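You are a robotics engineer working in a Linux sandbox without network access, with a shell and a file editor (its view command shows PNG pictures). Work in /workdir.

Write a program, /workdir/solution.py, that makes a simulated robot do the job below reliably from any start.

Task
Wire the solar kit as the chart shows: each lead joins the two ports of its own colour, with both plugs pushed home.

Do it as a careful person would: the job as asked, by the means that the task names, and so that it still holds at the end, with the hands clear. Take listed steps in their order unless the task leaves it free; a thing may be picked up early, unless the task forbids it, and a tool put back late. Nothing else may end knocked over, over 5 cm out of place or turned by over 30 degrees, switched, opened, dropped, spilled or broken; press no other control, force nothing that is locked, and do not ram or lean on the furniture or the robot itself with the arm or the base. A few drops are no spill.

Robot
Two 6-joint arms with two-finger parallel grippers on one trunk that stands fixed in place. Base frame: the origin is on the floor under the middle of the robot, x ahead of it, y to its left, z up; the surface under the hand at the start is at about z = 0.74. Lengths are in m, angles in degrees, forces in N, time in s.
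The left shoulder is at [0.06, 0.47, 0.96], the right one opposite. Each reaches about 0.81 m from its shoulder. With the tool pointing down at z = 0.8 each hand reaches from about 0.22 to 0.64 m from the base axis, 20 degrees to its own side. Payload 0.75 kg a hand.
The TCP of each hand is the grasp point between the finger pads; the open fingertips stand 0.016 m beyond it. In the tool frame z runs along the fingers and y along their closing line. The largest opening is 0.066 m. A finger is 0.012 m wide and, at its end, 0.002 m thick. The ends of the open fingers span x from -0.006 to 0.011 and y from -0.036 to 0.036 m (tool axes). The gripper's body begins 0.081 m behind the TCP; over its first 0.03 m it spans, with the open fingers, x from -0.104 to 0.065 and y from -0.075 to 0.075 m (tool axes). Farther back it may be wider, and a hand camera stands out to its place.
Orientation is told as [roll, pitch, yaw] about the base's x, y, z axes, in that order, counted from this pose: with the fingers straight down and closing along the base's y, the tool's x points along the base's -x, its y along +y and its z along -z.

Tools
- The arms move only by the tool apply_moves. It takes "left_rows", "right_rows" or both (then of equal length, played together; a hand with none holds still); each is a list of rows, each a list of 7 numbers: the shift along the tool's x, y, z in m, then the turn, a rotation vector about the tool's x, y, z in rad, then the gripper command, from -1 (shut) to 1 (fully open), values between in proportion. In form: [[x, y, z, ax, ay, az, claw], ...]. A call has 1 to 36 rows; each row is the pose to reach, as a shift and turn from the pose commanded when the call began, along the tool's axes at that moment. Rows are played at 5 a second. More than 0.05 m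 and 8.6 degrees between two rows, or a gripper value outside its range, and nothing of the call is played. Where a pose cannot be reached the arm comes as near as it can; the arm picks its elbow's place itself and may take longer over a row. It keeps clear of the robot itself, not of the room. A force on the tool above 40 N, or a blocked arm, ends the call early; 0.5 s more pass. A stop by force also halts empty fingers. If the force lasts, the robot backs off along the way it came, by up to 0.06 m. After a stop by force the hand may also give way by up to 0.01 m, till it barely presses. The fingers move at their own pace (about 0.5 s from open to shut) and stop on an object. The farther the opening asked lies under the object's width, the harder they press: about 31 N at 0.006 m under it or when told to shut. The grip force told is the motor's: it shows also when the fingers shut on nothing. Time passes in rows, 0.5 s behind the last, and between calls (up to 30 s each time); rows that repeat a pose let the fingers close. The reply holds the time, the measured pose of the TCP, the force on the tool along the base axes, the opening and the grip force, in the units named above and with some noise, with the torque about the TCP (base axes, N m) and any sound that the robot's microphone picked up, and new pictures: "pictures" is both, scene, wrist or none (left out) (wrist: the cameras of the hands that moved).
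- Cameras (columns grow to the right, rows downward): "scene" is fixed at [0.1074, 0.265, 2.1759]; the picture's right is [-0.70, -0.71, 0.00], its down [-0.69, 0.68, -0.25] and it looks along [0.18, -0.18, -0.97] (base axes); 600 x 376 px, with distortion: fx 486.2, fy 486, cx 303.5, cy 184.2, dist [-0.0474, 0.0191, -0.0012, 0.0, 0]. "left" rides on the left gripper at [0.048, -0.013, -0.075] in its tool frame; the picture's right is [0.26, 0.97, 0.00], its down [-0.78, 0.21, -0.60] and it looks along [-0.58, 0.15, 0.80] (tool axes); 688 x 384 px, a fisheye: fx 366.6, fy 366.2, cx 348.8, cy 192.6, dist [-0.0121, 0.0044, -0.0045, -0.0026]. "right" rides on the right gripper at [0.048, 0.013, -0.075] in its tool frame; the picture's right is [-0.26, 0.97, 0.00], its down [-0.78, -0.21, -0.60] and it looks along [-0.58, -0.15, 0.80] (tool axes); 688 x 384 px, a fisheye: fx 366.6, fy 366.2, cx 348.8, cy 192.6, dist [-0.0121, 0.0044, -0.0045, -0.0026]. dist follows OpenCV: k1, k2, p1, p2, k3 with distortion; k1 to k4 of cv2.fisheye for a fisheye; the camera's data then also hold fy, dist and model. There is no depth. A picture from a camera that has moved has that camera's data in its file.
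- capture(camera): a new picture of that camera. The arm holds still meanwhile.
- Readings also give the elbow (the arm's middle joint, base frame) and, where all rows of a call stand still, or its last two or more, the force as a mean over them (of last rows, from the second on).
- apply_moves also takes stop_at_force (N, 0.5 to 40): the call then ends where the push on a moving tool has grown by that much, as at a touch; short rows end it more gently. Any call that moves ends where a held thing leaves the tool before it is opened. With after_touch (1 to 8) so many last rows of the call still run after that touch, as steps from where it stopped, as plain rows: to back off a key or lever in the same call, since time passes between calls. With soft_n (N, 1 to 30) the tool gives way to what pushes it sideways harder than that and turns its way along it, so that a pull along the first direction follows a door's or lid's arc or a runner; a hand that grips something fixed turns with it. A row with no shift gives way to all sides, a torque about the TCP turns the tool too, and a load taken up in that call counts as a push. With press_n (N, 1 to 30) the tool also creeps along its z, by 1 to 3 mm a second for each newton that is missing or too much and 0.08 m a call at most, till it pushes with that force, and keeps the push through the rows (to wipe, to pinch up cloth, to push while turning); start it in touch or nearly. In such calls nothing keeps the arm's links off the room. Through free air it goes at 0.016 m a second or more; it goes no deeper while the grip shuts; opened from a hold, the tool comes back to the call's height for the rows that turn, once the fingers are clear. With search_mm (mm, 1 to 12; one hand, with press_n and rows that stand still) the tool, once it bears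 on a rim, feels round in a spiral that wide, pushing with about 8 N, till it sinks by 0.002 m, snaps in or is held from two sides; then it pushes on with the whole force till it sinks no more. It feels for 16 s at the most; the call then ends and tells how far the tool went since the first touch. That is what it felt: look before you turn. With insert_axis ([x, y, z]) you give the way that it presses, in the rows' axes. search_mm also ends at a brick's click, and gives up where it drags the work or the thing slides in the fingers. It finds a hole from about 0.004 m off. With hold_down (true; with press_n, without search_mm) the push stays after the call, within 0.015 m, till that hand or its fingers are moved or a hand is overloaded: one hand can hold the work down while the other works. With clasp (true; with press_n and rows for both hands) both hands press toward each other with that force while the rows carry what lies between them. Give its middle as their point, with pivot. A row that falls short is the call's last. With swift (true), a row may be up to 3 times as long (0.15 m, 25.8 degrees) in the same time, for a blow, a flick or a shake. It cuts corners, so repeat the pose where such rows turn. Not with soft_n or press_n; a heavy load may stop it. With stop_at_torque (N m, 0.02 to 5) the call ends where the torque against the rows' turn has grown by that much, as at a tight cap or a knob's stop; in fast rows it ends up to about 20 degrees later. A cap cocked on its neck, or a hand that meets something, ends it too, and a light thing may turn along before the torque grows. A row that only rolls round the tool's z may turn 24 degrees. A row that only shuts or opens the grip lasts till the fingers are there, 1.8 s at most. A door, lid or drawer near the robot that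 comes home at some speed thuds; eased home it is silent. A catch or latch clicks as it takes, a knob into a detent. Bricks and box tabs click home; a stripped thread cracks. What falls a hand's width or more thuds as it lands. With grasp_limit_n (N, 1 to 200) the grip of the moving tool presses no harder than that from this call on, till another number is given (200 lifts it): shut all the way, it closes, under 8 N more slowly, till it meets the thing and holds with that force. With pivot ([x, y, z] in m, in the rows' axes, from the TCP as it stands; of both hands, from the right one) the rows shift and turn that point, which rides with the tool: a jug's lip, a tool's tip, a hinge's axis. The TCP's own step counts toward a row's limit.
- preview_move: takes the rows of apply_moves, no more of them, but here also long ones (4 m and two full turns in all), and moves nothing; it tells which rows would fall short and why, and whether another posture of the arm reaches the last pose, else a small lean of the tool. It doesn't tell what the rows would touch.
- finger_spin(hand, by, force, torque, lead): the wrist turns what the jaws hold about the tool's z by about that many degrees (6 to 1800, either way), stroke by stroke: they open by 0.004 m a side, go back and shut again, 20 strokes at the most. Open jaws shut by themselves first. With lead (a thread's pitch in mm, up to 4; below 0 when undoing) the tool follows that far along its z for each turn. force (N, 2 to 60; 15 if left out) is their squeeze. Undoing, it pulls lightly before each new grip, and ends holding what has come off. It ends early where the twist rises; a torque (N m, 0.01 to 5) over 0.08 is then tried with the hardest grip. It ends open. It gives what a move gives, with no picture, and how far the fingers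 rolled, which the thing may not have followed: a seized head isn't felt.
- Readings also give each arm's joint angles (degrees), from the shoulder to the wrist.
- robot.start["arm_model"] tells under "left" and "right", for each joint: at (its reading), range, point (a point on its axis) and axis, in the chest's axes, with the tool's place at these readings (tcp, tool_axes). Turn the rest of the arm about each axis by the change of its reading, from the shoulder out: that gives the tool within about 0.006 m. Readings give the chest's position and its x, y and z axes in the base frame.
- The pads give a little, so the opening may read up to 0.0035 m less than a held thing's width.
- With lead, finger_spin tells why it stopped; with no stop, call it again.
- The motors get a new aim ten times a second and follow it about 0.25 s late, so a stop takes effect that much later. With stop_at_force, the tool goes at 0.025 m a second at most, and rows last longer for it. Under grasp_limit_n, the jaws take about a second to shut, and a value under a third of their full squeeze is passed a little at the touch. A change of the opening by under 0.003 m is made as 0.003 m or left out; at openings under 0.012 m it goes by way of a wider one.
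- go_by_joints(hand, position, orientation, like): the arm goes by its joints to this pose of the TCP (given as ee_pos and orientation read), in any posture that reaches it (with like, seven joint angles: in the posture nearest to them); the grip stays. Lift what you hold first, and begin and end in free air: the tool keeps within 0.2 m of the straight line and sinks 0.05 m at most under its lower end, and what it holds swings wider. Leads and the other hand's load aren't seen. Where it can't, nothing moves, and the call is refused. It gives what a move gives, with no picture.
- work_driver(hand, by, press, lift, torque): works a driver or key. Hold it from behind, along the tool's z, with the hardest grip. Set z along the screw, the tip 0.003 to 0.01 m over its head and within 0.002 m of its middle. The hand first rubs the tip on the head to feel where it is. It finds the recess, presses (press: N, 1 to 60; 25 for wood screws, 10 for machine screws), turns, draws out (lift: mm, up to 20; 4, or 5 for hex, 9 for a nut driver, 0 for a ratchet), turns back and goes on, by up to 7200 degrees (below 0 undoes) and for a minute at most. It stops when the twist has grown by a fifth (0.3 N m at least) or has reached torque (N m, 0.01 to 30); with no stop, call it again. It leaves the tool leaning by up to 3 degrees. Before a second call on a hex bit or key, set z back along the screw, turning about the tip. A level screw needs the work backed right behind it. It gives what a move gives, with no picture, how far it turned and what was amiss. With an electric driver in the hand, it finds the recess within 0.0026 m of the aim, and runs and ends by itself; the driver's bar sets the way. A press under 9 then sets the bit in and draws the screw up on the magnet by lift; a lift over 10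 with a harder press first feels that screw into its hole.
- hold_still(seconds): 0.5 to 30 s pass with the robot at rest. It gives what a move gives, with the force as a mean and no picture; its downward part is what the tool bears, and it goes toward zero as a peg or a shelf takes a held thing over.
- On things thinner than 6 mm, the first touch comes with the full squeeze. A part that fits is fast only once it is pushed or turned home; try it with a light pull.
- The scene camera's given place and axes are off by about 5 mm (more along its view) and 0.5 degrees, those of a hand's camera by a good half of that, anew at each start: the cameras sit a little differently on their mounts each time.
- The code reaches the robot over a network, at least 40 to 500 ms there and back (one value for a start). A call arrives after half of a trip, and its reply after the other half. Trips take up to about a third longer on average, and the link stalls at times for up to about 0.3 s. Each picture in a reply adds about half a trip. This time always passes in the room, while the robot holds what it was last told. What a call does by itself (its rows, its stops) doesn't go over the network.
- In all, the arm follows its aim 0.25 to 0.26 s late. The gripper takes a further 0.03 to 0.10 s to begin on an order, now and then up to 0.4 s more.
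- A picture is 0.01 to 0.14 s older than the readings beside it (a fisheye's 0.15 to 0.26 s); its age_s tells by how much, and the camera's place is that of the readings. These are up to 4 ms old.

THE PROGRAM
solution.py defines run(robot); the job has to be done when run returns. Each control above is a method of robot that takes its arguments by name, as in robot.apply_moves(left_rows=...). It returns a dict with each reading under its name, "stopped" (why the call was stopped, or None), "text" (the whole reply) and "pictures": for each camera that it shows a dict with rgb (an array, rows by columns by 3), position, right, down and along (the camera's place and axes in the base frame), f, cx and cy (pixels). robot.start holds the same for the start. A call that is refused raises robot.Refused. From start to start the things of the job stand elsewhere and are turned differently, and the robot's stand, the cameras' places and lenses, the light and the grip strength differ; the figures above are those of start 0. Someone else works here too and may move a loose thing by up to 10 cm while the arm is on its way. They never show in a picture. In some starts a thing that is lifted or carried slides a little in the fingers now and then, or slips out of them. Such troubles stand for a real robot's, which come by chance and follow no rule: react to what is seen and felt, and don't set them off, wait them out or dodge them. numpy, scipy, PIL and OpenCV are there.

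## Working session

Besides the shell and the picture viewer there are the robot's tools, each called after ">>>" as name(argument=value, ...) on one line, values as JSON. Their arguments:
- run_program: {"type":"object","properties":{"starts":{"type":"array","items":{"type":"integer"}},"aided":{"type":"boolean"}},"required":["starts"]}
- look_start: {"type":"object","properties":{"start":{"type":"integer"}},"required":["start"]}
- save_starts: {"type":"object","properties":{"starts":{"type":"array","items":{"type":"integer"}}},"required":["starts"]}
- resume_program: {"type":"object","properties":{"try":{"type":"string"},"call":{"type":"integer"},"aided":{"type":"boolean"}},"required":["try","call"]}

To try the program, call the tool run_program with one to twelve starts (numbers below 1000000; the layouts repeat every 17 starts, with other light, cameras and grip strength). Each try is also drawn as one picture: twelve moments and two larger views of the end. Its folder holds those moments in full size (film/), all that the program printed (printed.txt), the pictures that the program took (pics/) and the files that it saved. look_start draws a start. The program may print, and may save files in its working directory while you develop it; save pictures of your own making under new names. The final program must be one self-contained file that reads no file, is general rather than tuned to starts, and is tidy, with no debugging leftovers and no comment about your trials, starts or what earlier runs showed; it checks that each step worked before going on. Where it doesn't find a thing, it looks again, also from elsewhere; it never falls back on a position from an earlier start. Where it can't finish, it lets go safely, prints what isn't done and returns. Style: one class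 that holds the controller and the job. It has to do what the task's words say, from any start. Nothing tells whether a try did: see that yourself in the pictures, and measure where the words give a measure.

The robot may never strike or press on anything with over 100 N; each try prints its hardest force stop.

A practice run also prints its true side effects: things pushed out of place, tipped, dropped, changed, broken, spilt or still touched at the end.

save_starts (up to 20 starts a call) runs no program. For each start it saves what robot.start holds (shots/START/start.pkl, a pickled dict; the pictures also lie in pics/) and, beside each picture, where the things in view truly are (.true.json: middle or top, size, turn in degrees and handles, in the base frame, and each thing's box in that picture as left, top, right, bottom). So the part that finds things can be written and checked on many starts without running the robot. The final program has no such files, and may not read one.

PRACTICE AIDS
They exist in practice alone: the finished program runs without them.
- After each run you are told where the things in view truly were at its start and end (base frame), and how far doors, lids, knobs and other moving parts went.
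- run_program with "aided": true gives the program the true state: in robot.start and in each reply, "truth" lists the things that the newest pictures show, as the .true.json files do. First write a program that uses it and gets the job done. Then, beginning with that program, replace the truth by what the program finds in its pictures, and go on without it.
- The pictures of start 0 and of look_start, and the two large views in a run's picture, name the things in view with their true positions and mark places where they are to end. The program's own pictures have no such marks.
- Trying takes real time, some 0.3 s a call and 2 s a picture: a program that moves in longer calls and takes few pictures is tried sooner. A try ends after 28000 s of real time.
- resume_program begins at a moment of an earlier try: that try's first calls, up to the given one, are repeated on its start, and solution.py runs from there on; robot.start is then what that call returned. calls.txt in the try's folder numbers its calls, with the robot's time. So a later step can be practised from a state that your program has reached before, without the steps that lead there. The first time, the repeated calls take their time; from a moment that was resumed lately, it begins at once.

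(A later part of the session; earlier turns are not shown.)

```bash
cd /workdir; ls runs; cat runs/013*/printed.txt | cut -c1-330
```

```text
002_start3
003_start3
004_start3
005_start3
007_start3
008_start3
009_start3
010_start3
011_start3
012_start3
013_start11
013_start3
Fri Jan  1 20:32:08 2027
 21    28 CAL 44 [534.3   0.  782.2] -0.29 yel382/4 red274/4 whi182/1 yel105/4 red68/4 whi32/3 ora-3/3 gre-40/2 blu-76/3 pur-111/2 ora-179/2 gre-259/4 blu-341/4 pur-415/4
 23    31   scan l [420.   0.] whi(443,-69,21)1.00/0.00 whi(421,-10,18)1.00/0.00 whi(441,-266,19)0.61/0.28 blu(457,-321,17)0.61/0.24 pur(402,140,-25)0.98/0.00 pur(402,83,-18)0.91/0.02
 25    34   scan l [420. 200.] yel(463,208,4)1.00/0.00 yel(460,267,6)1.00/0.00 whi(436,-71,17)0.61/0.06 whi(421,-9,18)0.86/0.00 gre(404,372,27)1.00/0.00 pur(402,141,-24)1.00/0.02 pur(403,83,-19)0.63/0.00
 27    37   scan l [420. 400.] gre(430,318,21)0.98/0.00 gre(405,372,25)0.96/0.00 pur(403,85,-20)0.98/0.02 pur(403,142,-26)0.95/0.04
 29    40   scan r [ 420. -200.] red(438,-178,-26)1.00/0.02 red(469,-126,-30)1.00/0.00 whi(421,-10,17)1.00/0.00 blu(446,-266,16)1.00/0.02 pur(402,82,-22)1.00/0.05
 31    43   scan r [ 420. -400.] red(438,-178,-29)1.00/0.07 red(460,-121,-24)0.59/0.18 whi(443,-68,23)0.60/0.00 ora(454,-458,-17)0.57/0.00 blu(459,-324,13)1.00/0.00
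 32    43 == ADVANCE yellow 0
 34    46   scan l [461. 238.] yel(462,208,3)0.95/0.00 yel(460,268,7)1.00/0.00 whi(443,-68,21)1.00/0.00 whi(421,-8,19)1.00/0.00 gre(430,318,24)0.93/0.00 gre(404,372,26)0.98/0.00 pur(402,141,-26)0.64/0.02 pur(402,84,162)0.59/0.04
 34    46 PICK left yel(460,268,7)1.00/0.00 lean 44 askew [0. 0. 0.] at -4 worth 20.5
 36            fit pick yellow 1.00 [ 0.4 -0.7 -0.4] [ 0.2 -0.  -1.3] true[-0.  3.  0.] yaw+1 tilt90
 40    56      set_fingers l P[457. 265. 761.] miss[-0.4  1.4  0.1] F[-6.  3.  7.] op 12.7 
 40    56 INSERT left yellow 382 roll 10 worth 10.5
 42            fit measure_hold yellow 0.85 [ 2.5  0.6 -0.4] [ 0.7 -0.3 -0.6] true[-2.  2.  1.] yaw+0 tilt90
 54    75      push 44.6(1.2,0.9) 26.5(-1.7,-0.2) 20.0(-0.1,-0.5) 16.6(-1.2,-0.1) 13.4(0.0,-0.1) 10.3(-0.2,-0.1) F3:7.0(0.4,1.4)[11] F8:5.8(0.5,0.8)[20] F13:3.8(0.6,0.4)[22] F17:2.1(0.5,0.3)[31] F21:-1.1(0.6,1.0)[31]['heard: snap'] F0:-1.6(0.6,0.8)[11]
 56    77      set_fingers l P[516. 379. 797.] miss[-0.8  0.2  0.6] F[-7.  1.  5.] op 24.8 
 58            fit check yellow 0.98 [ 0.5 -0.6 -0.1] [-2.3  0.2 -0.2] true[-2.  3.  1.] yaw+1 tilt87
 58    79 WIRED yellow
 59    79 == ADVANCE yellow 1
 61    83   scan l [462. 208.] yel(464,207,8)0.97/0.00 red(468,-121,147)0.86/0.00 whi(443,-69,22)1.00/0.00 whi(421,-9,18)0.93/0.00 gre(429,318,24)1.00/0.00 gre(404,371,25)0.63/0.05 pur(403,152,-44)1.00/0.02
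 61    83 PICK left yel(464,207,8)0.97/0.00 lean 44 askew [0. 0. 0.] at -4 worth 22.0
 63            fit pick yellow 1.00 [ 1.  -0.6 -0.3] [ 0.4  1.  -0.6] true[-1.  3.  0.] yaw+0 tilt90
 67    93      set_fingers l P[461. 205. 762.] miss[-0.2  1.2 -0.1] F[-6.  5.  4.] op 12.7 
 67    93 INSERT left yellow 105 roll 0 worth 12.0
 69            fit measure_hold yellow 0.83 [ 1.7  0.3 -0.4] [ 0.4 -1.1 -1. ] true[-2.  2.  1.] yaw+1 tilt90
 80   112      push 46.1(0.9,0.4) 25.0(-0.2,-0.5) 19.5(-1.1,-1.0) 17.6(-1.4,-0.1) 13.3(0.8,-0.1) 9.8(-0.1,0.4) F3:5.2(1.6,0.8)[8] F8:3.7(0.3,0.2)[18] F13:1.1(0.4,0.1)[16] F17:-3.0(0.5,0.2)[22]['heard: snap'] F0:-3.1(0.3,-0.2)[14]
 82   114      set_fingers l P[517. 105. 797.] miss[-0.4  0.3  0.3] F[-7.  9.  3.] op 24.8 
 84            fit check yellow 1.00 [ 1.  -0.   0.1] [-2.   0.1 -0.1] true[ 0.  3. -0.] yaw+0 tilt89
 84   116 WIRED yellow
 85   116 == ADVANCE blue 0
 87   118   scan r [ 453. -295.] red(435,-176,-28)0.72/0.08 red(469,-126,-32)0.56/0.04 whi(443,-70,21)1.00/0.00 whi(421,-9,17)1.00/0.00 blu(460,-324,12)1.00/0.00 blu(446,-266,16)1.00/0.00
 87   118 PICK right blu(446,-266,16)1.00/0.00 lean 44 askew [0. 0. 0.] at -4 worth 22.0
 89            fit pick blue 0.93 [ 2.4  0.6 -1.4] [-1.4  1.3 -0.1] 
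 93   130      set_fingers r P[ 446. -266.  763.] miss[-1.7 -0.1 -1.2] F[-8. -4.  5.] op 12.7 
 93   130 INSERT right blue -75 roll 0 worth 12.0
 96            fit measure_hold blue 0.81 [ 1.6  0.5 -1.2] [-1.2  0.2 -0.6] 
108   155      push 44.7(0.3,-0.2) 25.7(2.3,-0.1) 20.1(-0.1,-0.4) 16.7(0.3,-0.7) 14.4(-0.6,-1.2) 10.3(0.9,-0.4) F3:4.6(-3.7,0.8)[13] F8:4.0(-2.0,0.8)[20] F13:2.5(-1.1,-0.0)[21] F17:-1.5(-1.2,0.3)[25] F21:-4.3(-1.0,0.5)[28]['heard: snap'] F0:-4.2(-0.3,0.3)[10]
110   157      set_fingers r P[517. -77. 799.] miss[ 0.4 -0.6  0.6] F[-6. -9.  3.] op 24.8 
112            fit check blue 0.75 [ 1.  -0.3  0.1] [2.2 0.2 0.4] 
112   158 WIRED blue
113   158 == ADVANCE blue 1
115   162   scan r [ 460. -324.] red(438,-177,-28)1.00/0.02 red(468,-125,-33)0.98/0.02 whi(421,-8,17)0.69/0.00 whi(428,-77,-136)0.60/0.10 blu(503,-326,-18)1.00/0.00
115   162 PICK right blu(503,-326,-18)1.00/0.00 lean 47 askew [0. 0. 0.] at -4 worth 21.6
117            fit pick blue 0.98 [ 3.1 -0.3 -1. ] [-1.7  1.  -1.2] true[-1.  5.  1.] yaw+2 tilt90
121   172      set_fingers r P[ 503. -325.  761.] miss[-1.1 -1.6  0.2] F[-7. -4.  7.] op 12.7 
121   172 INSERT right blue -341 roll 0 worth 12.0
123            fit measure_hold blue 0.71 [ 1.5  0.3 -0.6] [-0.7 -0.4 -0.6] true[-2.  4.  1.] yaw+1 tilt89
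136   192      push 43.8(1.3,1.1) 27.6(-0.4,-0.5) 20.4(-0.6,0.2) 16.9(0.2,-0.4) 13.6(0.3,-0.6) 10.8(0.1,-1.2) F3:6.2(-0.8,1.7)[7] F8:3.9(-1.4,2.0)[22] F13:2.2(-0.9,0.4)[26] F17:-1.5(-0.4,0.5)[25] F21:-3.1(-0.5,0.5)[39] F24:-3.7(-0.5,0.6)[4]['stopped in row 2 (right hand): force 40 N '] F0:-3.8(-0.5,0.5)[19]
137   193      set_fingers r P[ 516. -343.  797.] miss[-1.7  1.5  0.2] F[-4. -2.  4.] op 24.8 
139            fit check blue 0.68 [-0.8  0.5 -0.1] [3.4 0.3 0.2] true[2. 3. 1.] yaw+0 tilt88
139   195 STARTED blue
140   195 == ADVANCE blue 2
140   195 AGAIN blue
142            fit check blue 0.73 [-0.2  0.1 -0. ] [2.  0.4 0.2] 
142   198 STARTED blue
146   203      set_fingers r P[ 511. -341.  797.] miss[ 0.4  0.6 -0. ] F[-9. -3.  6.] op 12.7 
150   209      push F3:0.2(-0.6,0.1)[19] F8:-1.0(-0.4,-0.0)[19] F13:-2.5(-0.5,-0.1)[20]['heard: snap'] F0:-2.7(-0.4,-0.2)[12]
152   210      set_fingers r P[ 515. -341.  797.] miss[-0.9  0.1  0. ] F[-6. -1.  5.] op 24.8 
154            fit check blue 0.69 [ 1.5  0.3 -0. ] [2.4 0.4 0.2] 
154   212 WIRED blue
155   212 == ADVANCE white 0
157   218   scan r [425. -43.] red(467,-126,-32)0.98/0.11 whi(442,-71,22)1.00/0.00 whi(420,-11,17)1.00/0.00 pur(400,79,-39)1.00/0.00
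157   218 PICK left whi(420,-11,17)1.00/0.00 lean 44 askew [ 0.  0. -9.] at -4 worth 18.4
160            fit pick white 0.98 [ 0.5  0.6 -0.3] [ 0.1  1.7 -0.2] true[1. 3. 0.] yaw+1 tilt89
164   232      set_fingers l P[416. -11. 762.] miss[ 0.4  0.4 -0.4] F[-6. 14.  6.] op 13.0 
164   232 INSERT left white 181 roll 0 worth 12.0
166            fit measure_hold white 0.88 [ 2.8  0.2 -0.4] [-0.5  0.7 -0.7] true[ 0.  3. -0.] yaw-0 tilt90
177   251      push 44.8(0.1,-1.0) 26.8(-1.0,-0.8) 20.3(-1.0,-0.5) 16.4(-0.7,0.5) 13.8(-0.1,-0.3) 9.2(-0.1,1.0) F3:6.5(1.4,1.3)[10] F8:6.1(1.1,1.1)[21] F13:3.4(0.7,0.8)[20] F17:-0.4(0.6,1.5)[24]['heard: snap'] F0:-0.7(0.5,1.3)[12]
179   253      set_fingers l P[512. 181. 799.] miss[-0.5  0.3 -0.1] F[-7.  5.  4.] op 24.8 
181            fit check white 0.88 [ 0.6  0.2 -0. ] [-0.1  0.2  0. ] true[0. 3. 1.] yaw+0 tilt88
181   254 WIRED white
182   254 == ADVANCE white 1
185   262   scan r [442. -71.] red(382,-98,-73)1.00/0.00 red(450,-97,-59)0.88/0.29 whi(502,-69,-27)1.00/0.12 pur(438,74,-76)1.00/0.00 pur(400,80,-40)1.00/0.25
185   262 PICK left whi(502,-69,-27)1.00/0.12 lean 47 askew [0. 0. 0.] at -4 worth 16.4
188            fit pick white 1.00 [ 0.9 -0.5 -0.1] [ 0.2  1.3 -1.3] true[2. 4. 0.] yaw+1 tilt90
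192   276      set_fingers l P[490. -75. 761.] miss[9.2 7.  0.5] F[-12.  15.   8.] op 13.0 
192   276 INSERT left white 32 roll 0 worth 12.0
193   277      travel l P[474. -61. 777.] miss[-40.5  94.1  19. ] F[-4.  6.  0.] op 12.7 ['stopped in row 5 (left hand): force 40 N ']
the left hand was stopped on its way
195   281      set_fingers l P[420. -62. 775.] miss[-3.5  0.8 -7.8] F[-7. 13.  4.] op 24.8 
197   283 == ADVANCE white 2
200   290   scan r [423. -64.] red(368,-77,-66)1.00/0.00 whi(447,-76,-40)0.98/0.37 pur(400,80,-40)1.00/0.23
200   290 PICK left whi(447,-76,-40)0.98/0.37 lean 44 askew [0. 0. 0.] at -4 worth 22.0
203            fit pick white 0.91 [-3.8 -3.8 10.8] [-4.8 -3.8  0.3] true[-1.  7.  3.] yaw+1 tilt93
207   304      set_fingers l P[439. -75. 774.] miss[ 0.2  1.2 -1.2] F[-4. 10.  5.] op 12.7 
207   304 INSERT left white 32 roll 0 worth 12.0
209            fit measure_hold white 0.84 [-2.6  0.1  3.2] [-0.6 -2.8 -0.5] true[0. 3. 1.] yaw-0 tilt93
221   324      push 45.3(-1.6,0.8) 26.6(-0.1,-1.5) 22.0(-0.0,-0.3) 16.4(-1.4,0.1) 12.7(1.0,0.1) 10.5(-0.1,-0.1) F3:6.3(2.2,0.3)[20] F8:5.5(1.0,0.7)[23] F13:3.3(0.6,-0.0)[17] F17:1.5(0.5,0.0)[34] F21:-1.4(0.5,-0.3)[13]['heard: snap', 'stopped in row 3 (left hand): force 40 N '] F0:-1.2(0.7,-0.3)[10]
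223   326      set_fingers l P[518.  33. 794.] miss[ 0.5 -0.4  0.5] F[-2.  2.  2.] op 24.8 
225            fit check white 0.94 [-0.3  1.2  0.3] [ 2.   0.3 -2.1] true[ 2.  3. -0.] yaw-1 tilt90
225   328 WIRED white
226   328 == ADVANCE red 0
229   335   scan r [409. -87.] red(373,-92,-85)1.00/0.00 red(444,-78,-61)1.00/0.00 pur(400,80,-41)1.00/0.21
229   335 PICK left red(444,-78,-61)1.00/0.00 lean 40 askew [0. 0. 0.] at -4 worth 21.4
232            fit pick red 1.00 [ 1.8  0.4 -1.3] [ 1.   0.7 -0.6] true[0. 5. 2.] yaw-1 tilt90
236   348      set_fingers l P[443. -78. 762.] miss[ 0.4  2.1 -0.5] F[-9. 14.  4.] op 12.7 
237   354 TOW left 469 [422.3 462.3 850.7] 30
237   354 INSERT left red 274 roll 0 worth 12.0
239            fit measure_hold red 0.88 [ 1.5  0.3 -0.4] [ 0.4 -0.1 -0.6] true[-1.  2.  1.] yaw-0 tilt90
252   374      push 43.2(-0.5,-1.9) 26.7(-0.9,-0.3) 20.4(0.1,0.1) 16.2(-0.6,-0.9) 13.3(-0.3,0.8) 10.5(-1.0,-0.2) F3:6.2(0.8,2.2)[10] F8:5.5(0.3,1.8)[20] F13:4.8(0.1,1.0)[23] F17:1.4(0.1,2.0)[26] F21:0.2(-0.2,2.4)[34] F24:-0.1(-0.2,2.4)[1]['stopped in row 2 (left hand): force 40 N '] F0:-0.1(-0.3,2.3)[11]
253   375      set_fingers l P[516. 273. 800.] miss[-1.   0.3  0.2] F[-4.  2.  6.] op 24.8 
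255            fit check red 0.91 [-1.3 -0.4  0. ] [-3.3  0.1  0. ] true[-1.  3.  2.] yaw+1 tilt85
255   377 STARTED red
256   377 == ADVANCE red 1
256   377 AGAIN red
258            fit check red 0.93 [-0.1 -1.  -0.1] [-4.1  0.2 -0.3] true[-3.  4.  2.] yaw+2 tilt85
258   379 STARTED red
262   385      set_fingers l P[515. 273. 796.] miss[-0.9  0.7  1.1] F[-8.  4.  5.] op 13.0 
267   392      push F3:-0.0(-0.6,-0.1)[16] F8:-0.3(-0.4,-0.1)[22] F13:-1.6(-0.3,0.1)[26] F17:-2.5(-0.2,0.3)[30]['heard: snap'] F0:-3.7(-0.2,-0.0)[11]
269   393      set_fingers l P[519. 276. 795.] miss[-0.5 -2.1  1.2] F[-7.  4.  2.] op 24.8 
271            fit check red 0.96 [ 1.5 -0.7  0. ] [-2.3  0.  -0.4] true[-1.  4.  1.] yaw+2 tilt87
271   395 WIRED red
272   395 == ADVANCE red 2
274   399   scan l [387.  77.] red(420,111,-10)0.82/0.50 pur(441,73,-61)0.98/0.16 pur(402,79,-39)1.00/0.02
274   399 PICK left red(420,111,-10)0.82/0.50 lean 44 askew [0. 0. 0.] at -4 worth 22.0
276            fit pick red 0.82 [ 2.6 -2.4  2. ] [ 0.5 -0.8 -4. ] true[-4.  4.  5.] yaw-72 tilt99
280   409      set_fingers l P[418. 109. 763.] miss[0.2 0.5 0.7] F[-3.  4.  5.] op 13.0 
280   409 INSERT left red 69 roll 0 worth 12.0
282            fit measure_hold red 0.81 [-2.8 -0.6  4. ] [ 0.9 -9.7 -0.9] true[-1.  3.  1.] yaw-75 tilt100
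294   429      push 44.9(-2.2,0.3) 28.6(-2.6,-1.5) 20.7(0.0,0.6) 17.5(-0.4,-0.7) 13.1(-0.0,-0.7) 11.0(-0.3,-0.6) F3:5.7(1.2,1.3)[15] F8:4.9(0.2,1.2)[19] F13:4.1(-0.0,0.3)[32] F17:1.3(-0.2,0.1)[30] F21:-1.7(-0.3,0.2)[34]['heard: snap'] F0:-1.7(-0.5,-0.2)[18]
296   431      set_fingers l P[520.  69. 792.] miss[0.  0.3 0.5] F[-7.  6.  5.] op 24.5 
298            fit check red 0.98 [-0.3  0.1  0.2] [-0.5  0.1 -0.1] true[ 1.  3. -0.] yaw+53 tilt89
298   433 WIRED red
299   433 == ADVANCE orange 0
301   435   scan r [ 454. -458.] 
303   437   scan r [ 420. -480.] 
306   442   scan r [ 420. -320.] 
308   445   scan r [ 420. -160.] pur(442,75,-64)1.00/0.00 pur(403,79,-41)1.00/0.00
310   448   scan r [420.   0.] gre(434,308,-142)0.60/0.00 pur(403,79,-39)0.95/0.02
313   455   scan l [420. 160.] gre(402,372,27)0.98/0.00 pur(403,79,-39)0.76/0.00
315   457   scan l [420. 320.] gre(436,312,35)0.95/0.00 gre(403,372,27)1.00/0.00 pur(403,80,-38)0.75/0.32 pur(442,76,-62)0.60/0.26
317   460   scan l [420. 480.] gre(405,372,25)0.59/0.00
319   463   scan r [ 320. -480.] 
321   465   scan r [ 320. -320.] 
323   467   scan r [ 320. -160.] 
325   471   scan r [320.   0.] pur(442,75,-64)1.00/0.13 pur(403,79,-40)1.00/0.00
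328   478   scan l [320. 160.] gre(436,314,39)1.00/0.00
330   481   scan l [320. 320.] gre(437,312,35)0.98/0.00 gre(404,372,27)1.00/0.00
332   483   scan l [320. 480.] gre(437,313,39)1.00/0.01 gre(404,373,26)0.59/0.00
no loose orange plug was found
333   483 == ADVANCE orange 1
335   486   scan r [ 454. -458.] 
337   487   scan r [ 420. -480.] 
339   490   scan r [ 420. -320.] 
341   492   scan r [ 420. -160.] pur(442,75,-65)1.00/0.00 pur(403,79,-41)1.00/0.00
343   495   scan r [420.   0.] gre(435,311,37)0.69/0.00 pur(403,79,-39)1.00/0.02
346   502   scan l [420. 160.] gre(403,372,26)1.00/0.00 pur(402,79,-41)0.78/0.00
348   504   scan l [420. 320.] gre(437,312,35)0.98/0.00 gre(403,372,27)1.00/0.00 pur(404,80,-38)0.77/0.39
350   507   scan l [420. 480.] gre(404,372,26)0.61/0.00
352   510   scan r [ 320. -480.] 
354   512   scan r [ 320. -320.] 
356   514   scan r [ 320. -160.] 
358   518   scan r [320.   0.] pur(442,75,-64)1.00/0.11 pur(403,78,-40)1.00/0.02
361   525   scan l [320. 160.] gre(436,313,38)1.00/0.00
363   528   scan l [320. 320.] gre(437,312,35)0.96/0.00 gre(403,372,27)1.00/0.00
365   530   scan l [320. 480.] gre(437,313,38)0.98/0.00 gre(405,373,27)0.59/0.00
no loose orange plug was found
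366   530 == ADVANCE orange 2
368   532   scan r [ 454. -458.] 
370   534   scan r [ 420. -480.] 
372   537   scan r [ 420. -320.] ora(472,-396,-56)0.87/0.02
374   539   scan r [ 472. -396.] 
376   542   scan r [ 420. -160.] pur(443,75,-65)1.00/0.00 pur(403,79,-40)1.00/0.02
378   544   scan r [420.   0.] gre(434,310,38)0.64/0.00 pur(403,79,-39)0.95/0.02
381   551   scan l [420. 160.] gre(403,371,27)1.00/0.00 pur(402,80,-39)0.78/0.00
383   554   scan l [420. 320.] gre(437,312,36)1.00/0.00 gre(403,372,27)1.00/0.00 pur(404,80,-38)0.76/0.39
385   556   scan l [420. 480.] gre(405,372,25)0.62/0.00
387   559   scan r [ 320. -480.] 
389   561   scan r [ 320. -320.] 
391   564   scan r [ 320. -160.] 
393   568   scan r [320.   0.] pur(442,75,-64)0.98/0.12 pur(403,78,-39)1.00/0.02
396   575   scan l [320. 160.] gre(437,314,38)1.00/0.00
398   577   scan l [320. 320.] gre(436,313,35)0.98/0.00 gre(404,372,26)1.00/0.00
400   580   scan l [320. 480.] gre(437,313,37)0.95/0.02 gre(405,373,26)0.65/0.00
no loose orange plug was found
401   580 == ADVANCE orange 3
403   582   scan r [ 463. -427.] 
405   584   scan r [ 420. -480.] ora(440,-427,108)0.57/0.01
< truncated lines 192-388 >
...] red(429,-76,-31)1.00/0.00 red(462,-45,-50)1.00/0.00
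227   370 PICK left red(462,-45,-50)1.00/0.00 lean 40 askew [0. 0. 0.] at -4 worth 21.4
230            fit pick red 0.89 [ 1.8  0.1 -0.4] [-0.4  0.4  1.6] true[-1.  5.  3.] yaw+2 tilt83
234   385      set_fingers l P[460. -44. 762.] miss[ 0.2  0.4 -0.7] F[-8. 12.  5.] op 12.9 
234   385 INSERT left red 271 roll 0 worth 12.0
236            fit measure_hold red 0.88 [2.2 1.8 0.3] [-0.   6.8  0.8] true[-6.  3.  1.] yaw+1 tilt83
247   407      push 46.1(-1.5,-2.0) 25.1(0.5,1.5) 19.7(1.0,0.3) 16.4(0.9,-0.4) 13.4(0.6,-0.4) 11.0(-1.3,0.4) F3:5.5(1.4,3.1)[9] F8:5.2(0.8,2.4)[20] F13:5.2(0.1,1.9)[27] F17:5.0(-0.1,1.7)[36] F0:4.6(-0.2,1.3)[4]
249            fit measure_hold red 0.86 [0.5 0.8 0.3] [0.4 0.  0.4] true[-7.  4.  2.] yaw+0 tilt88
262   428      push 73.5(0.3,-7.2) 46.8(-0.6,5.6) 26.1(-0.3,2.0) 20.0(0.7,-0.9) 15.3(0.9,-1.4) 13.3(-0.4,-0.3) 9.4(-0.4,-0.3) F3:4.9(0.8,2.1)[7] F8:3.5(0.8,1.1)[19] F13:2.3(0.9,0.7)[24] F17:-0.4(1.1,1.3)[26] F21:-2.1(1.2,1.8)[36] F24:-2.3(1.7,1.6)[5]['stopped in row 2 (left hand): force 40 N '] F0:-2.2(1.7,1.7)[9]
263   430      set_fingers l P[516. 270. 798.] miss[-0.1  1.2 -0.9] F[-7.  5.  5.] op 24.9 
265            fit check red 0.95 [-1.2  0.7  0.1] [-2.   0.5 -0.5] true[-5.  5.  1.] yaw+1 tilt87
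265   432 STARTED red
266   432 == ADVANCE red 1
266   432 AGAIN red
268            fit check red 0.95 [-0.4  0.3  0.1] [-2.2  0.4 -0.7] true[-6.  5.  1.] yaw+1 tilt87
268   435 STARTED red
272   441      set_fingers l P[518. 271. 797.] miss[-0.   0.9 -0.5] F[-7.  2.  7.] op 12.9 
277   449      push F3:0.1(-1.0,0.0)[17] F8:-0.6(-1.1,0.2)[20] F13:-1.5(-1.4,0.0)[23] F17:-2.4(-1.8,-0.0)[28]['heard: snap'] F0:-2.7(-1.2,0.1)[10]
279   451      set_fingers l P[521. 270. 797.] miss[-0.6 -0.5 -0.2] F[-5.  3.  4.] op 24.9 
281            fit check red 0.93 [1.  0.5 0.2] [-1.   0.6 -0.9] true[-4.  5.  1.] yaw+2 tilt87
281   453 WIRED red
282   453 == ADVANCE red 2
285   462   scan r [429. -76.] red(427,-37,-62)1.00/0.00 pur(412,115,-73)1.00/0.00 pur(388,55,-49)0.89/0.67
285   462 PICK left red(427,-37,-62)1.00/0.00 lean 35 askew [0. 0. 0.] at -4 worth 20.6
288            fit pick red 1.00 [ 2.1  1.4 -1.3] [2.3 1.3 0.9] true[-1.  6.  2.] yaw-1 tilt90
292   476      set_fingers l P[430. -35. 762.] miss[-2.   0.6 -0.8] F[-9.  9.  5.] op 12.9 
292   476 INSERT left red 66 roll 0 worth 12.0
294            fit measure_hold red 0.93 [ 2.1  2.  -1.7] [0.9 2.5 1.4] true[-3.  4.  2.] yaw-0 tilt87
305   500      push 46.6(-0.4,0.4) 24.4(0.8,0.2) 20.8(-3.0,0.7) 15.9(-0.1,-0.3) 14.9(-1.2,-0.2) 10.7(-0.5,0.3) F3:5.6(5.5,0.3)[12] F8:5.4(4.2,0.6)[24] F13:5.2(3.8,0.4)[32] F17:5.4(3.7,0.5)[36] F0:5.5(2.9,0.5)[4]
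307            fit measure_hold red 0.89 [-0.2  0.3  0.3] [ 0.4  0.5 -0.2] true[-3.  3.  1.] yaw+1 tilt89
318   520      push 73.0(4.2,-11.9) 46.8(-1.1,7.2) 26.0(-2.1,4.8) 18.4(-0.4,1.8) 17.2(-0.7,1.1) 13.6(-0.5,1.3) 10.4(-1.1,0.5) F3:5.6(1.9,2.2)[18] F8:5.3(1.1,1.8)[21] F13:5.2(0.7,1.7)[31] F17:5.3(0.4,1.7)[37] F0:5.3(0.7,1.2)[14]
320            fit measure_hold red 0.92 [-0.3  0.  -0.1] [0.3 0.4 0.4] true[-4.  4.  1.] yaw+0 tilt90
332   542      push 73.4(3.8,-12.5) 47.7(-1.2,4.2) 25.1(-3.2,8.0) 19.5(-0.7,0.9) 16.1(-1.5,1.2) 13.0(-1.0,0.4) 9.8(-0.5,-0.4) F3:4.9(1.8,1.2)[14] F8:4.4(1.3,0.6)[25] F13:3.8(1.0,-0.0)[29] F17:-0.4(1.0,-0.0)[26] F21:-4.7(0.6,0.9)[33]['heard: snap'] F0:-4.6(1.7,1.1)[17]
334   544      set_fingers l P[519.  66. 800.] miss[ 0.3 -0.7  0.1] F[-2.  4. -1.] op 24.9 
336            fit check red 0.95 [0.9 0.8 0.2] [-0.7  0.2 -1.1] true[-1.  5.  1.] yaw+1 tilt87
336   546 WIRED red
337   546 == ADVANCE orange 0
339   549   scan r [ 457. -420.] ora(445,-445,-47)1.00/0.00 ora(467,-389,-56)1.00/0.00
339   549 PICK right ora(467,-389,-56)1.00/0.00 lean 44 askew [0. 0. 0.] at -4 worth 22.0
341            fit pick orange 0.98 [ 1.8 -0.5  0.1] [-0.  -0.1 -1.4] true[5. 6. 0.] yaw+2 tilt90
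345   561      set_fingers r P[ 466. -382.  763.] miss[ 0.  -4.9 -1.4] F[-8. -1.  9.] op 12.9 
345   561 INSERT right orange -181 roll 0 worth 12.0
348            fit measure_hold orange 0.94 [ 5.6  0.3 -0. ] [-0.8 -0.5 -0.9] true[2. 5. 1.] yaw+2 tilt90
360   588      push 45.0(-0.4,-0.3) 27.2(0.7,0.3) 20.6(0.0,-1.1) 17.1(1.0,0.2) 13.0(0.2,0.5) 10.3(0.5,0.3) F3:6.4(-1.2,1.5)[13] F8:5.5(-0.9,0.9)[18] F13:3.0(-0.7,0.6)[21] F17:0.7(-0.6,1.2)[28] F21:-2.0(-1.0,1.7)[34]['heard: snap'] F0:-2.4(0.1,1.4)[9]
362   590      set_fingers r P[ 506. -180.  801.] miss[-1.4 -1.8 -0.8] F[-2. -1.  5.] op 24.9 
364            fit check orange 0.92 [1.6 0.2 0. ] [4.  0.4 0.8] true[1. 5. 1.] yaw-0 tilt86
364   592 WIRED orange
365   592 == ADVANCE orange 1
367   597   scan r [ 445. -445.] ora(441,-438,-57)1.00/0.02
367   597 PICK right ora(441,-438,-57)1.00/0.02 lean 44 askew [0. 0. 0.] at -4 worth 20.5
369            fit pick orange 0.97 [ 3.1 -0.7 -0.4] [-1.   0.2 -1.2] true[6. 7. 1.] yaw+2 tilt90
373   609      set_fingers r P[ 439. -437.  761.] miss[ 0.4 -0.5  0.2] F[-7. -2.  8.] op 12.9 
373   609 INSERT right orange -6 roll 10 worth 10.5
375            fit measure_hold orange 0.81 [ 1.2  0.1 -0.2] [ 0.1 -1.2 -0.2] true[-2.  4.  1.] yaw+1 tilt91
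386   634      push 43.7(-0.2,-1.0) 26.5(0.3,-0.6) 20.4(0.1,-0.6) 17.3(0.0,-0.8) 14.9(0.0,-0.4) 9.9(0.1,0.2) F3:5.2(-1.5,2.2)[19] F8:4.0(-0.4,1.0)[23] F13:0.8(-0.1,0.3)[26] F17:-2.6(-0.6,0.6)[26]['heard: snap'] F0:-2.5(0.2,-0.3)[14]
388   636      set_fingers r P[517.  -7. 797.] miss[-1.  -1.4 -0.1] F[-2. -4.  3.] op 24.9 
390            fit check orange 0.97 [ 0.2 -0.1  0.2] [-0.2  0.3  2. ] true[ 0.  5. -0.] yaw+1 tilt90
390   638 WIRED orange
391   638 == ADVANCE purple 0
394   646   scan l [400.  85.] pur(388,55,-48)1.00/0.02 pur(412,115,-72)1.00/0.00
397   655   scan r [390. -60.] 
397   655 PICK left pur(388,55,-48)1.00/0.02 lean 44 askew [0. 0. 0.] at -4 worth 9.5
400            fit pick purple 0.98 [ 2.2  0.7 -1. ] [ 0.8  0.7 -0.4] 
404   671      set_fingers l P[389.  57. 762.] miss[-1.2 -0.2 -0.7] F[-4.  6.  6.] op 12.9 
404   671 LAY left [380. -75.] -20
407            fit measure_hold purple 0.79 [ 0.2  1.4 -0.8] [ 1.4 -2.4 -0.1] 
410   684      set_fingers l P[378. -76. 765.] miss[-0.8  0.7 -0.7] F[ 1. -6. -0.] op 24.9 
412   686 == ADVANCE purple 1
415   694   scan r [380. -75.] pur(363,-62,-61)1.00/0.00
418   701   scan l [412. 115.] pur(364,-61,-62)0.98/0.02 pur(432,121,-58)1.00/0.18
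418   701 PICK right pur(363,-62,-61)1.00/0.00 lean 44 askew [0. 0. 9.] at -4 worth 13.0
421            fit pick purple 0.96 [ 3.2  1.  -0.9] [ 0.8  0.2 -0.5] 
425   716      set_fingers r P[362. -61. 764.] miss[ 0.9 -0.5 -2.2] F[ 6. 16. -1.] op 12.9 
427   728 TOW right -514 [ 416.2 -513.2  847. ] -0
427   728 INSERT right purple -417 roll -10 worth 10.5
429            fit measure_hold purple 0.80 [ 2.7 -0.  -1.3] [-0.4 -1.  -0.2] 
442   754      push 43.9(0.4,-0.3) 26.2(-0.7,1.0) 19.5(-0.3,0.0) 15.6(0.2,-0.2) 13.7(-0.3,0.1) 10.5(0.6,-1.3) F3:6.3(-0.9,1.3)[10] F8:5.2(-0.6,0.9)[22] F13:4.3(-0.5,0.7)[23] F17:1.4(0.1,2.4)[26] F21:-0.6(-0.1,3.4)[37] F24:-1.1(0.3,3.5)[5]['stopped in row 2 (right hand): force 40 N '] F0:-0.9(0.3,3.6)[8]
443   756      set_fingers r P[ 507. -413.  803.] miss[0.3 0.2 0. ] F[-7. -2.  4.] op 24.9 
445            fit check purple 0.66 [ 0.   0.4 -0. ] [4.7 0.1 0. ] 
445   758 STARTED purple
446   758 == ADVANCE purple 2
446   758 AGAIN purple
448            fit check purple 0.50 [1.3 0.1 0.1] [4.6 0.3 0.2] 
448   762 STARTED purple
452   768      set_fingers r P[ 511. -414.  796.] miss[-1.  -0.2  0.4] F[-8. -0.  8.] op 12.9 
456   774      push F3:-1.5(0.3,-0.3)[23] F8:-1.9(0.4,-0.5)[29] F13:-2.1(0.2,-0.4)[35] F0:-3.3(0.7,-0.6)[13]
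457   776      set_fingers r P[ 513. -414.  795.] miss[-1.1 -0.2  0.3] F[-7. -2.  4.] op 24.9 
459            fit check purple 0.66 [-0.2  0.8 -0.1] [ 3.2  0.2 -0.1] 
459   778 WIRED purple
460   778 == ADVANCE purple 3
462   783   scan r [ 427. -119.] 
464   786   scan r [ 420. -160.] 
466   789   scan r [420.   0.] pur(313,-132,42)0.98/0.00
468   792   scan r [ 313. -132.] pur(313,-134,41)1.00/0.02
468   792 PICK right pur(313,-134,41)1.00/0.02 lean 26 askew [ 0.  0. -9.] at -4 worth 11.5
470            fit pick purple 1.00 [ 1.7 -0.1 -1.1] [-0.4  1.8 -0.8] 
474   803      set_fingers r P[ 311. -135.  761.] miss[-0.3 -0.4  0.2] F[-3. -5.  5.] op 12.9 
474   803 INSERT right purple -114 roll 0 worth 12.0
476            fit measure_hold purple 0.81 [ 1.8  0.3 -1.8] [-0.6  0.8 -0.1] 
488   826      push 44.5(-0.1,-1.5) 26.7(1.7,0.8) 20.6(0.2,-0.3) 16.4(0.2,-0.4) 13.9(0.8,-0.2) 10.4(-1.2,-0.2) F3:6.6(-1.3,0.7)[18] F8:6.1(-1.0,0.5)[24] F13:6.0(-1.2,0.5)[26] F17:5.8(-1.4,0.5)[30] F21:5.7(-1.6,0.6)[38] F0:5.2(-0.0,-1.3)[3]
490            fit measure_hold purple 0.87 [ 0.7 -0.2 -0.6] [ 0.  -0.4 -0.5] 
501   847      push 74.2(-3.3,-11.7) 45.0(2.2,10.6) 26.0(1.9,1.0) 19.7(1.1,-0.8) 18.2(0.4,-0.7) 13.1(1.0,-0.1) 10.2(0.2,-0.1) F3:6.2(-2.5,1.3)[19] F8:5.4(-1.0,-0.1)[18] F13:4.9(-1.2,-0.5)[28] F17:4.7(-1.3,-0.2)[36] F0:4.5(0.1,-1.5)[4]
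502   848      set_fingers r P[ 507. -115.  797.] miss[-0.9 -0.2  1.8] F[3. 3. 1.] op 24.9 
504            fit check purple 0.84 [-6.1  0.8 -0.1] [2.5 0.1 0.6] 
504   850 STARTED purple
505   850 == ADVANCE purple 4
505   850 AGAIN purple
507            fit check purple 0.91 [-6.8  0.6 -0.1] [ 2.4 -0.   0.3] 
507   853 STARTED purple
511   859      set_fingers r P[ 505. -114.  796.] miss[0.9 0.3 0.7] F[-11. -10.   4.] op 12.9 
517   870      push F3:6.5(-0.0,-0.2)[18] F8:6.1(-0.3,-0.3)[27] F13:4.4(-1.1,-0.1)[21] F17:3.5(-1.1,-0.2)[33] F21:0.6(-1.1,0.1)[32]['heard: snap'] F0:-0.0(-0.1,-0.7)[4]
519   872      set_fingers r P[ 513. -113.  795.] miss[-1.8 -1.5  0.8] F[1. 2. 2.] op 24.9 
521            fit check purple 0.78 [ 0.   0.2 -0. ] [ 0.5  0.1 -0.1] 
521   874 WIRED purple
522   874 == ADVANCE green 0
524   877   scan l [433. 375.] gre(443,347,18)1.00/0.00 gre(422,403,21)1.00/0.00
526   881   scan r [390. -45.] 
526   881 PICK left gre(443,347,18)1.00/0.00 lean 44 askew [0. 0. 0.] at -4 worth 10.0
529            fit pick green 1.00 [ 2.5  0.2 -1.5] [0.2 0.8 1.2] true[-7.  3.  2.] yaw+1 tilt90
533   897      set_fingers l P[442. 347. 762.] miss[-0.5 -0.9 -0.6] F[-5.  2.  5.] op 12.9 
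535   904 TOW left -200 [ 341.5 -195.6  841.3] -60
535   904 LAY left [ 340. -105.] -40
539            fit measure_hold green 0.81 [-0.5  1.5 -1. ] [0.6 0.6 0.4] true[-1.  5.  1.] yaw+1 tilt89
542   923      set_fingers l P[ 337. -103.  763.] miss[-0.4 -0.7  1. ] F[-0.  1.  1.] op 24.9 
544   925 == ADVANCE green 1
547   933   scan r [ 340. -105.] gre(339,-101,-53)0.95/0.02
550   940   scan l [393. 191.] gre(364,225,43)1.00/0.12 gre(339,-100,-51)0.67/0.02
550   940 PICK right gre(339,-101,-53)0.95/0.02 lean 44 askew [0. 0. 0.] at -4 worth 22.0
553            fit pick green 1.00 [ 4.1 -0.4 -0.6] [-4.8  7.3  0.3] true[-0.  7.  3.] yaw+1 tilt82
557   955      set_fingers r P[ 339. -101.  762.] miss[-0.1 -0.2 -0.8] F[-2. -8.  5.] op 12.9 
558   960 TOW right -442 [ 376.9 -440.9  848.8] 0
558   960 INSERT right green -261 roll 0 worth 12.0
560            fit measure_hold green 0.87 [ 1.6 -0.8 -0.7] [ 0.4  6.1 -2.5] true[-0.  6.  2.] yaw+3 tilt82
574   984      push 44.3(1.5,-1.0) 25.6(-0.3,2.1) 19.7(-0.1,1.2) 17.2(0.6,-0.0) 14.0(-0.3,0.1) 10.5(-0.4,-0.5) F3:4.8(-3.2,1.8)[6] F8:3.0(-2.1,1.2)[22] F13:2.4(-2.3,0.5)[27] F17:0.1(-1.8,0.5)[24] F21:-1.5(-1.8,0.4)[30] F24:-1.9(-1.9,0.6)[36] F27:-2.5(-1.2,0.4)[2]['stopped in row 2 (right hand): force 40 N '] F0:-2.4(-1.3,0.4)[6]
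575   986      set_fingers r P[ 511. -260.  799.] miss[-0.6 -1.2 -0.8] F[-2.  0.  3.] op 24.9 
577            fit check green 0.81 [-0.9 -0.2  0.2] [1.1 0.2 1.2] true[3. 5. 1.] yaw+2 tilt87
577   988 STARTED green
578   988 == ADVANCE green 2
578   988 AGAIN green
580            fit check green 0.70 [-0.9 -0.4  0.1] [0.4 0.5 0.7] true[3. 5. 1.] yaw+2 tilt87
580   991 STARTED green
584   998      set_fingers r P[ 511. -261.  796.] miss[-0.4 -0.2  0.3] F[-10.  -6.   8.] op 12.9 
589  1005      push F3:0.9(0.1,-0.0)[20] F8:0.6(-0.2,-0.0)[23] F13:-0.4(-0.4,0.1)[27] F17:-1.3(-0.4,-0.0)[31]['heard: snap'] F0:-1.7(0.3,-0.4)[8]
591  1008      set_fingers r P[ 514. -259.  797.] miss[-1.1 -2.1 -0.5] F[-1. -0.  2.] op 24.9 
593            fit check green 0.68 [2.7 0.1 0. ] [0.4 0.4 0. ] true[1. 6. 1.] yaw+1 tilt87
593  1009 WIRED green
594  1009 == ADVANCE green 3
596  1015   scan r [371. -47.] gre(316,-152,75)0.98/0.00
598  1018   scan r [ 316. -152.] gre(317,-153,75)0.96/0.00
598  1018 PICK right gre(317,-153,75)0.96/0.00 lean 44 askew [0. 0. 0.] at -4 worth 22.0
600            fit pick green 1.00 [ 3.5 -0.7 -2.1] [-0.9  1.8 -0.9] true[3. 0. 2.] yaw+2 tilt90
604  1032      set_fingers r P[ 317. -152.  762.] miss[-0.1 -0.9 -0.1] F[-4. -4.  7.] op 12.9 
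604  1032 INSERT right green -42 roll 0 worth 12.0
606            fit measure_hold green 0.74 [ 1.4  0.1 -2. ] [-1.3  0.1  0.5] true[-3.  5.  1.] yaw+1 tilt90
616  1056      push 44.7(-0.3,0.1) 26.5(1.1,-0.4) 20.0(0.8,-0.3) 16.0(0.6,0.2) 14.3(0.8,-0.5) 9.5(-0.3,0.7) F3:5.1(-4.0,2.0)[19] F8:4.9(-4.4,2.1)[19] F13:4.8(-4.3,1.8)[35] F0:5.1(-2.5,1.2)[8]
617  1057      set_fingers r P[510. -47. 799.] miss[-1.6  0.5  1.1] F[ 1.  3. -0.] op 24.9 
619            fit check green 0.08 [-3.8 -0.  -0.1] [-2.9  0.1  0.4] true[ -8.  -8. -30.] yaw+14 tilt69
619  1059 EMPTY green
620  1059 == ADVANCE green 4
622  1063   scan r [478. -41.] gre(506,-56,17)0.77/0.00
622  1063 PICK right gre(506,-56,17)0.77/0.00 lean 44 askew [0. 0. 0.] at -4 worth 22.0
624            fit pick green 0.98 [-0.2  1.7  4.9] [-4.1 19.3 -3.9] true[1. 5. 0.] yaw+2 tilt69
626  1071      close_on r P[479. -57. 787.] miss[ 15.6  -0.2 -13.1] F[-8. -3.  8.] op 26.6 ['stopped in row 3 (right hand): force 46 N ']
the right hand was stopped on its way
627  1071 == ADVANCE green 5
629  1076   scan r [506. -56.] gre(508,-51,28)0.93/0.00
629  1076 PICK right gre(508,-51,28)0.93/0.00 lean 35 askew [0. 0. 0.] at -4 worth 20.6
631            fit pick green 0.98 [1.6 0.9 2.9] [ 1.1 12.1 -1.6] true[-1.  4.  1.] yaw+1 tilt75
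632  1082      close_on r P[481. -59. 792.] miss[10.6  1.3 -6.3] F[ 9. 13. -6.] op 24.4 ['stopped in row 3 (right hand): force 40 N ']
the right hand was stopped on its way
633  1082 == ADVANCE green 6
635  1085   scan r [508. -51.] gre(508,-51,28)0.93/0.00
635  1085 PICK right gre(508,-51,28)0.93/0.00 lean 35 askew [0. 0. 0.] at -4 worth 20.6
637            fit pick green 0.81 [0.9 0.8 0.1] [ 0.8  0.3 -2.1] true[-0.  4.  4.] yaw+1 tilt75
641  1096      set_fingers r P[507. -46. 774.] miss[ -2.7  -5.8 -12.4] F[-14. -12.  18.] op 0.0 
the green plug is not squarely in the fingers
642  1098      set_fingers r P[501. -37. 776.] miss[  3.7 -14.5 -14.2] F[-1.  4.  0.] op 24.6 
645  1106 CAL 59 [534.6   0.  782. ] -0.78 yel379/5 red271/5 whi180/4 yel102/4 red66/6 whi30/4 ora-6/5 gre-42/3 blu-78/4 pur-114/3 ora-181/3 gre-261/3 blu-343/6 pur-417/4
Fri Jan  1 20:56:54 2027 cpu 39 wired 13
```

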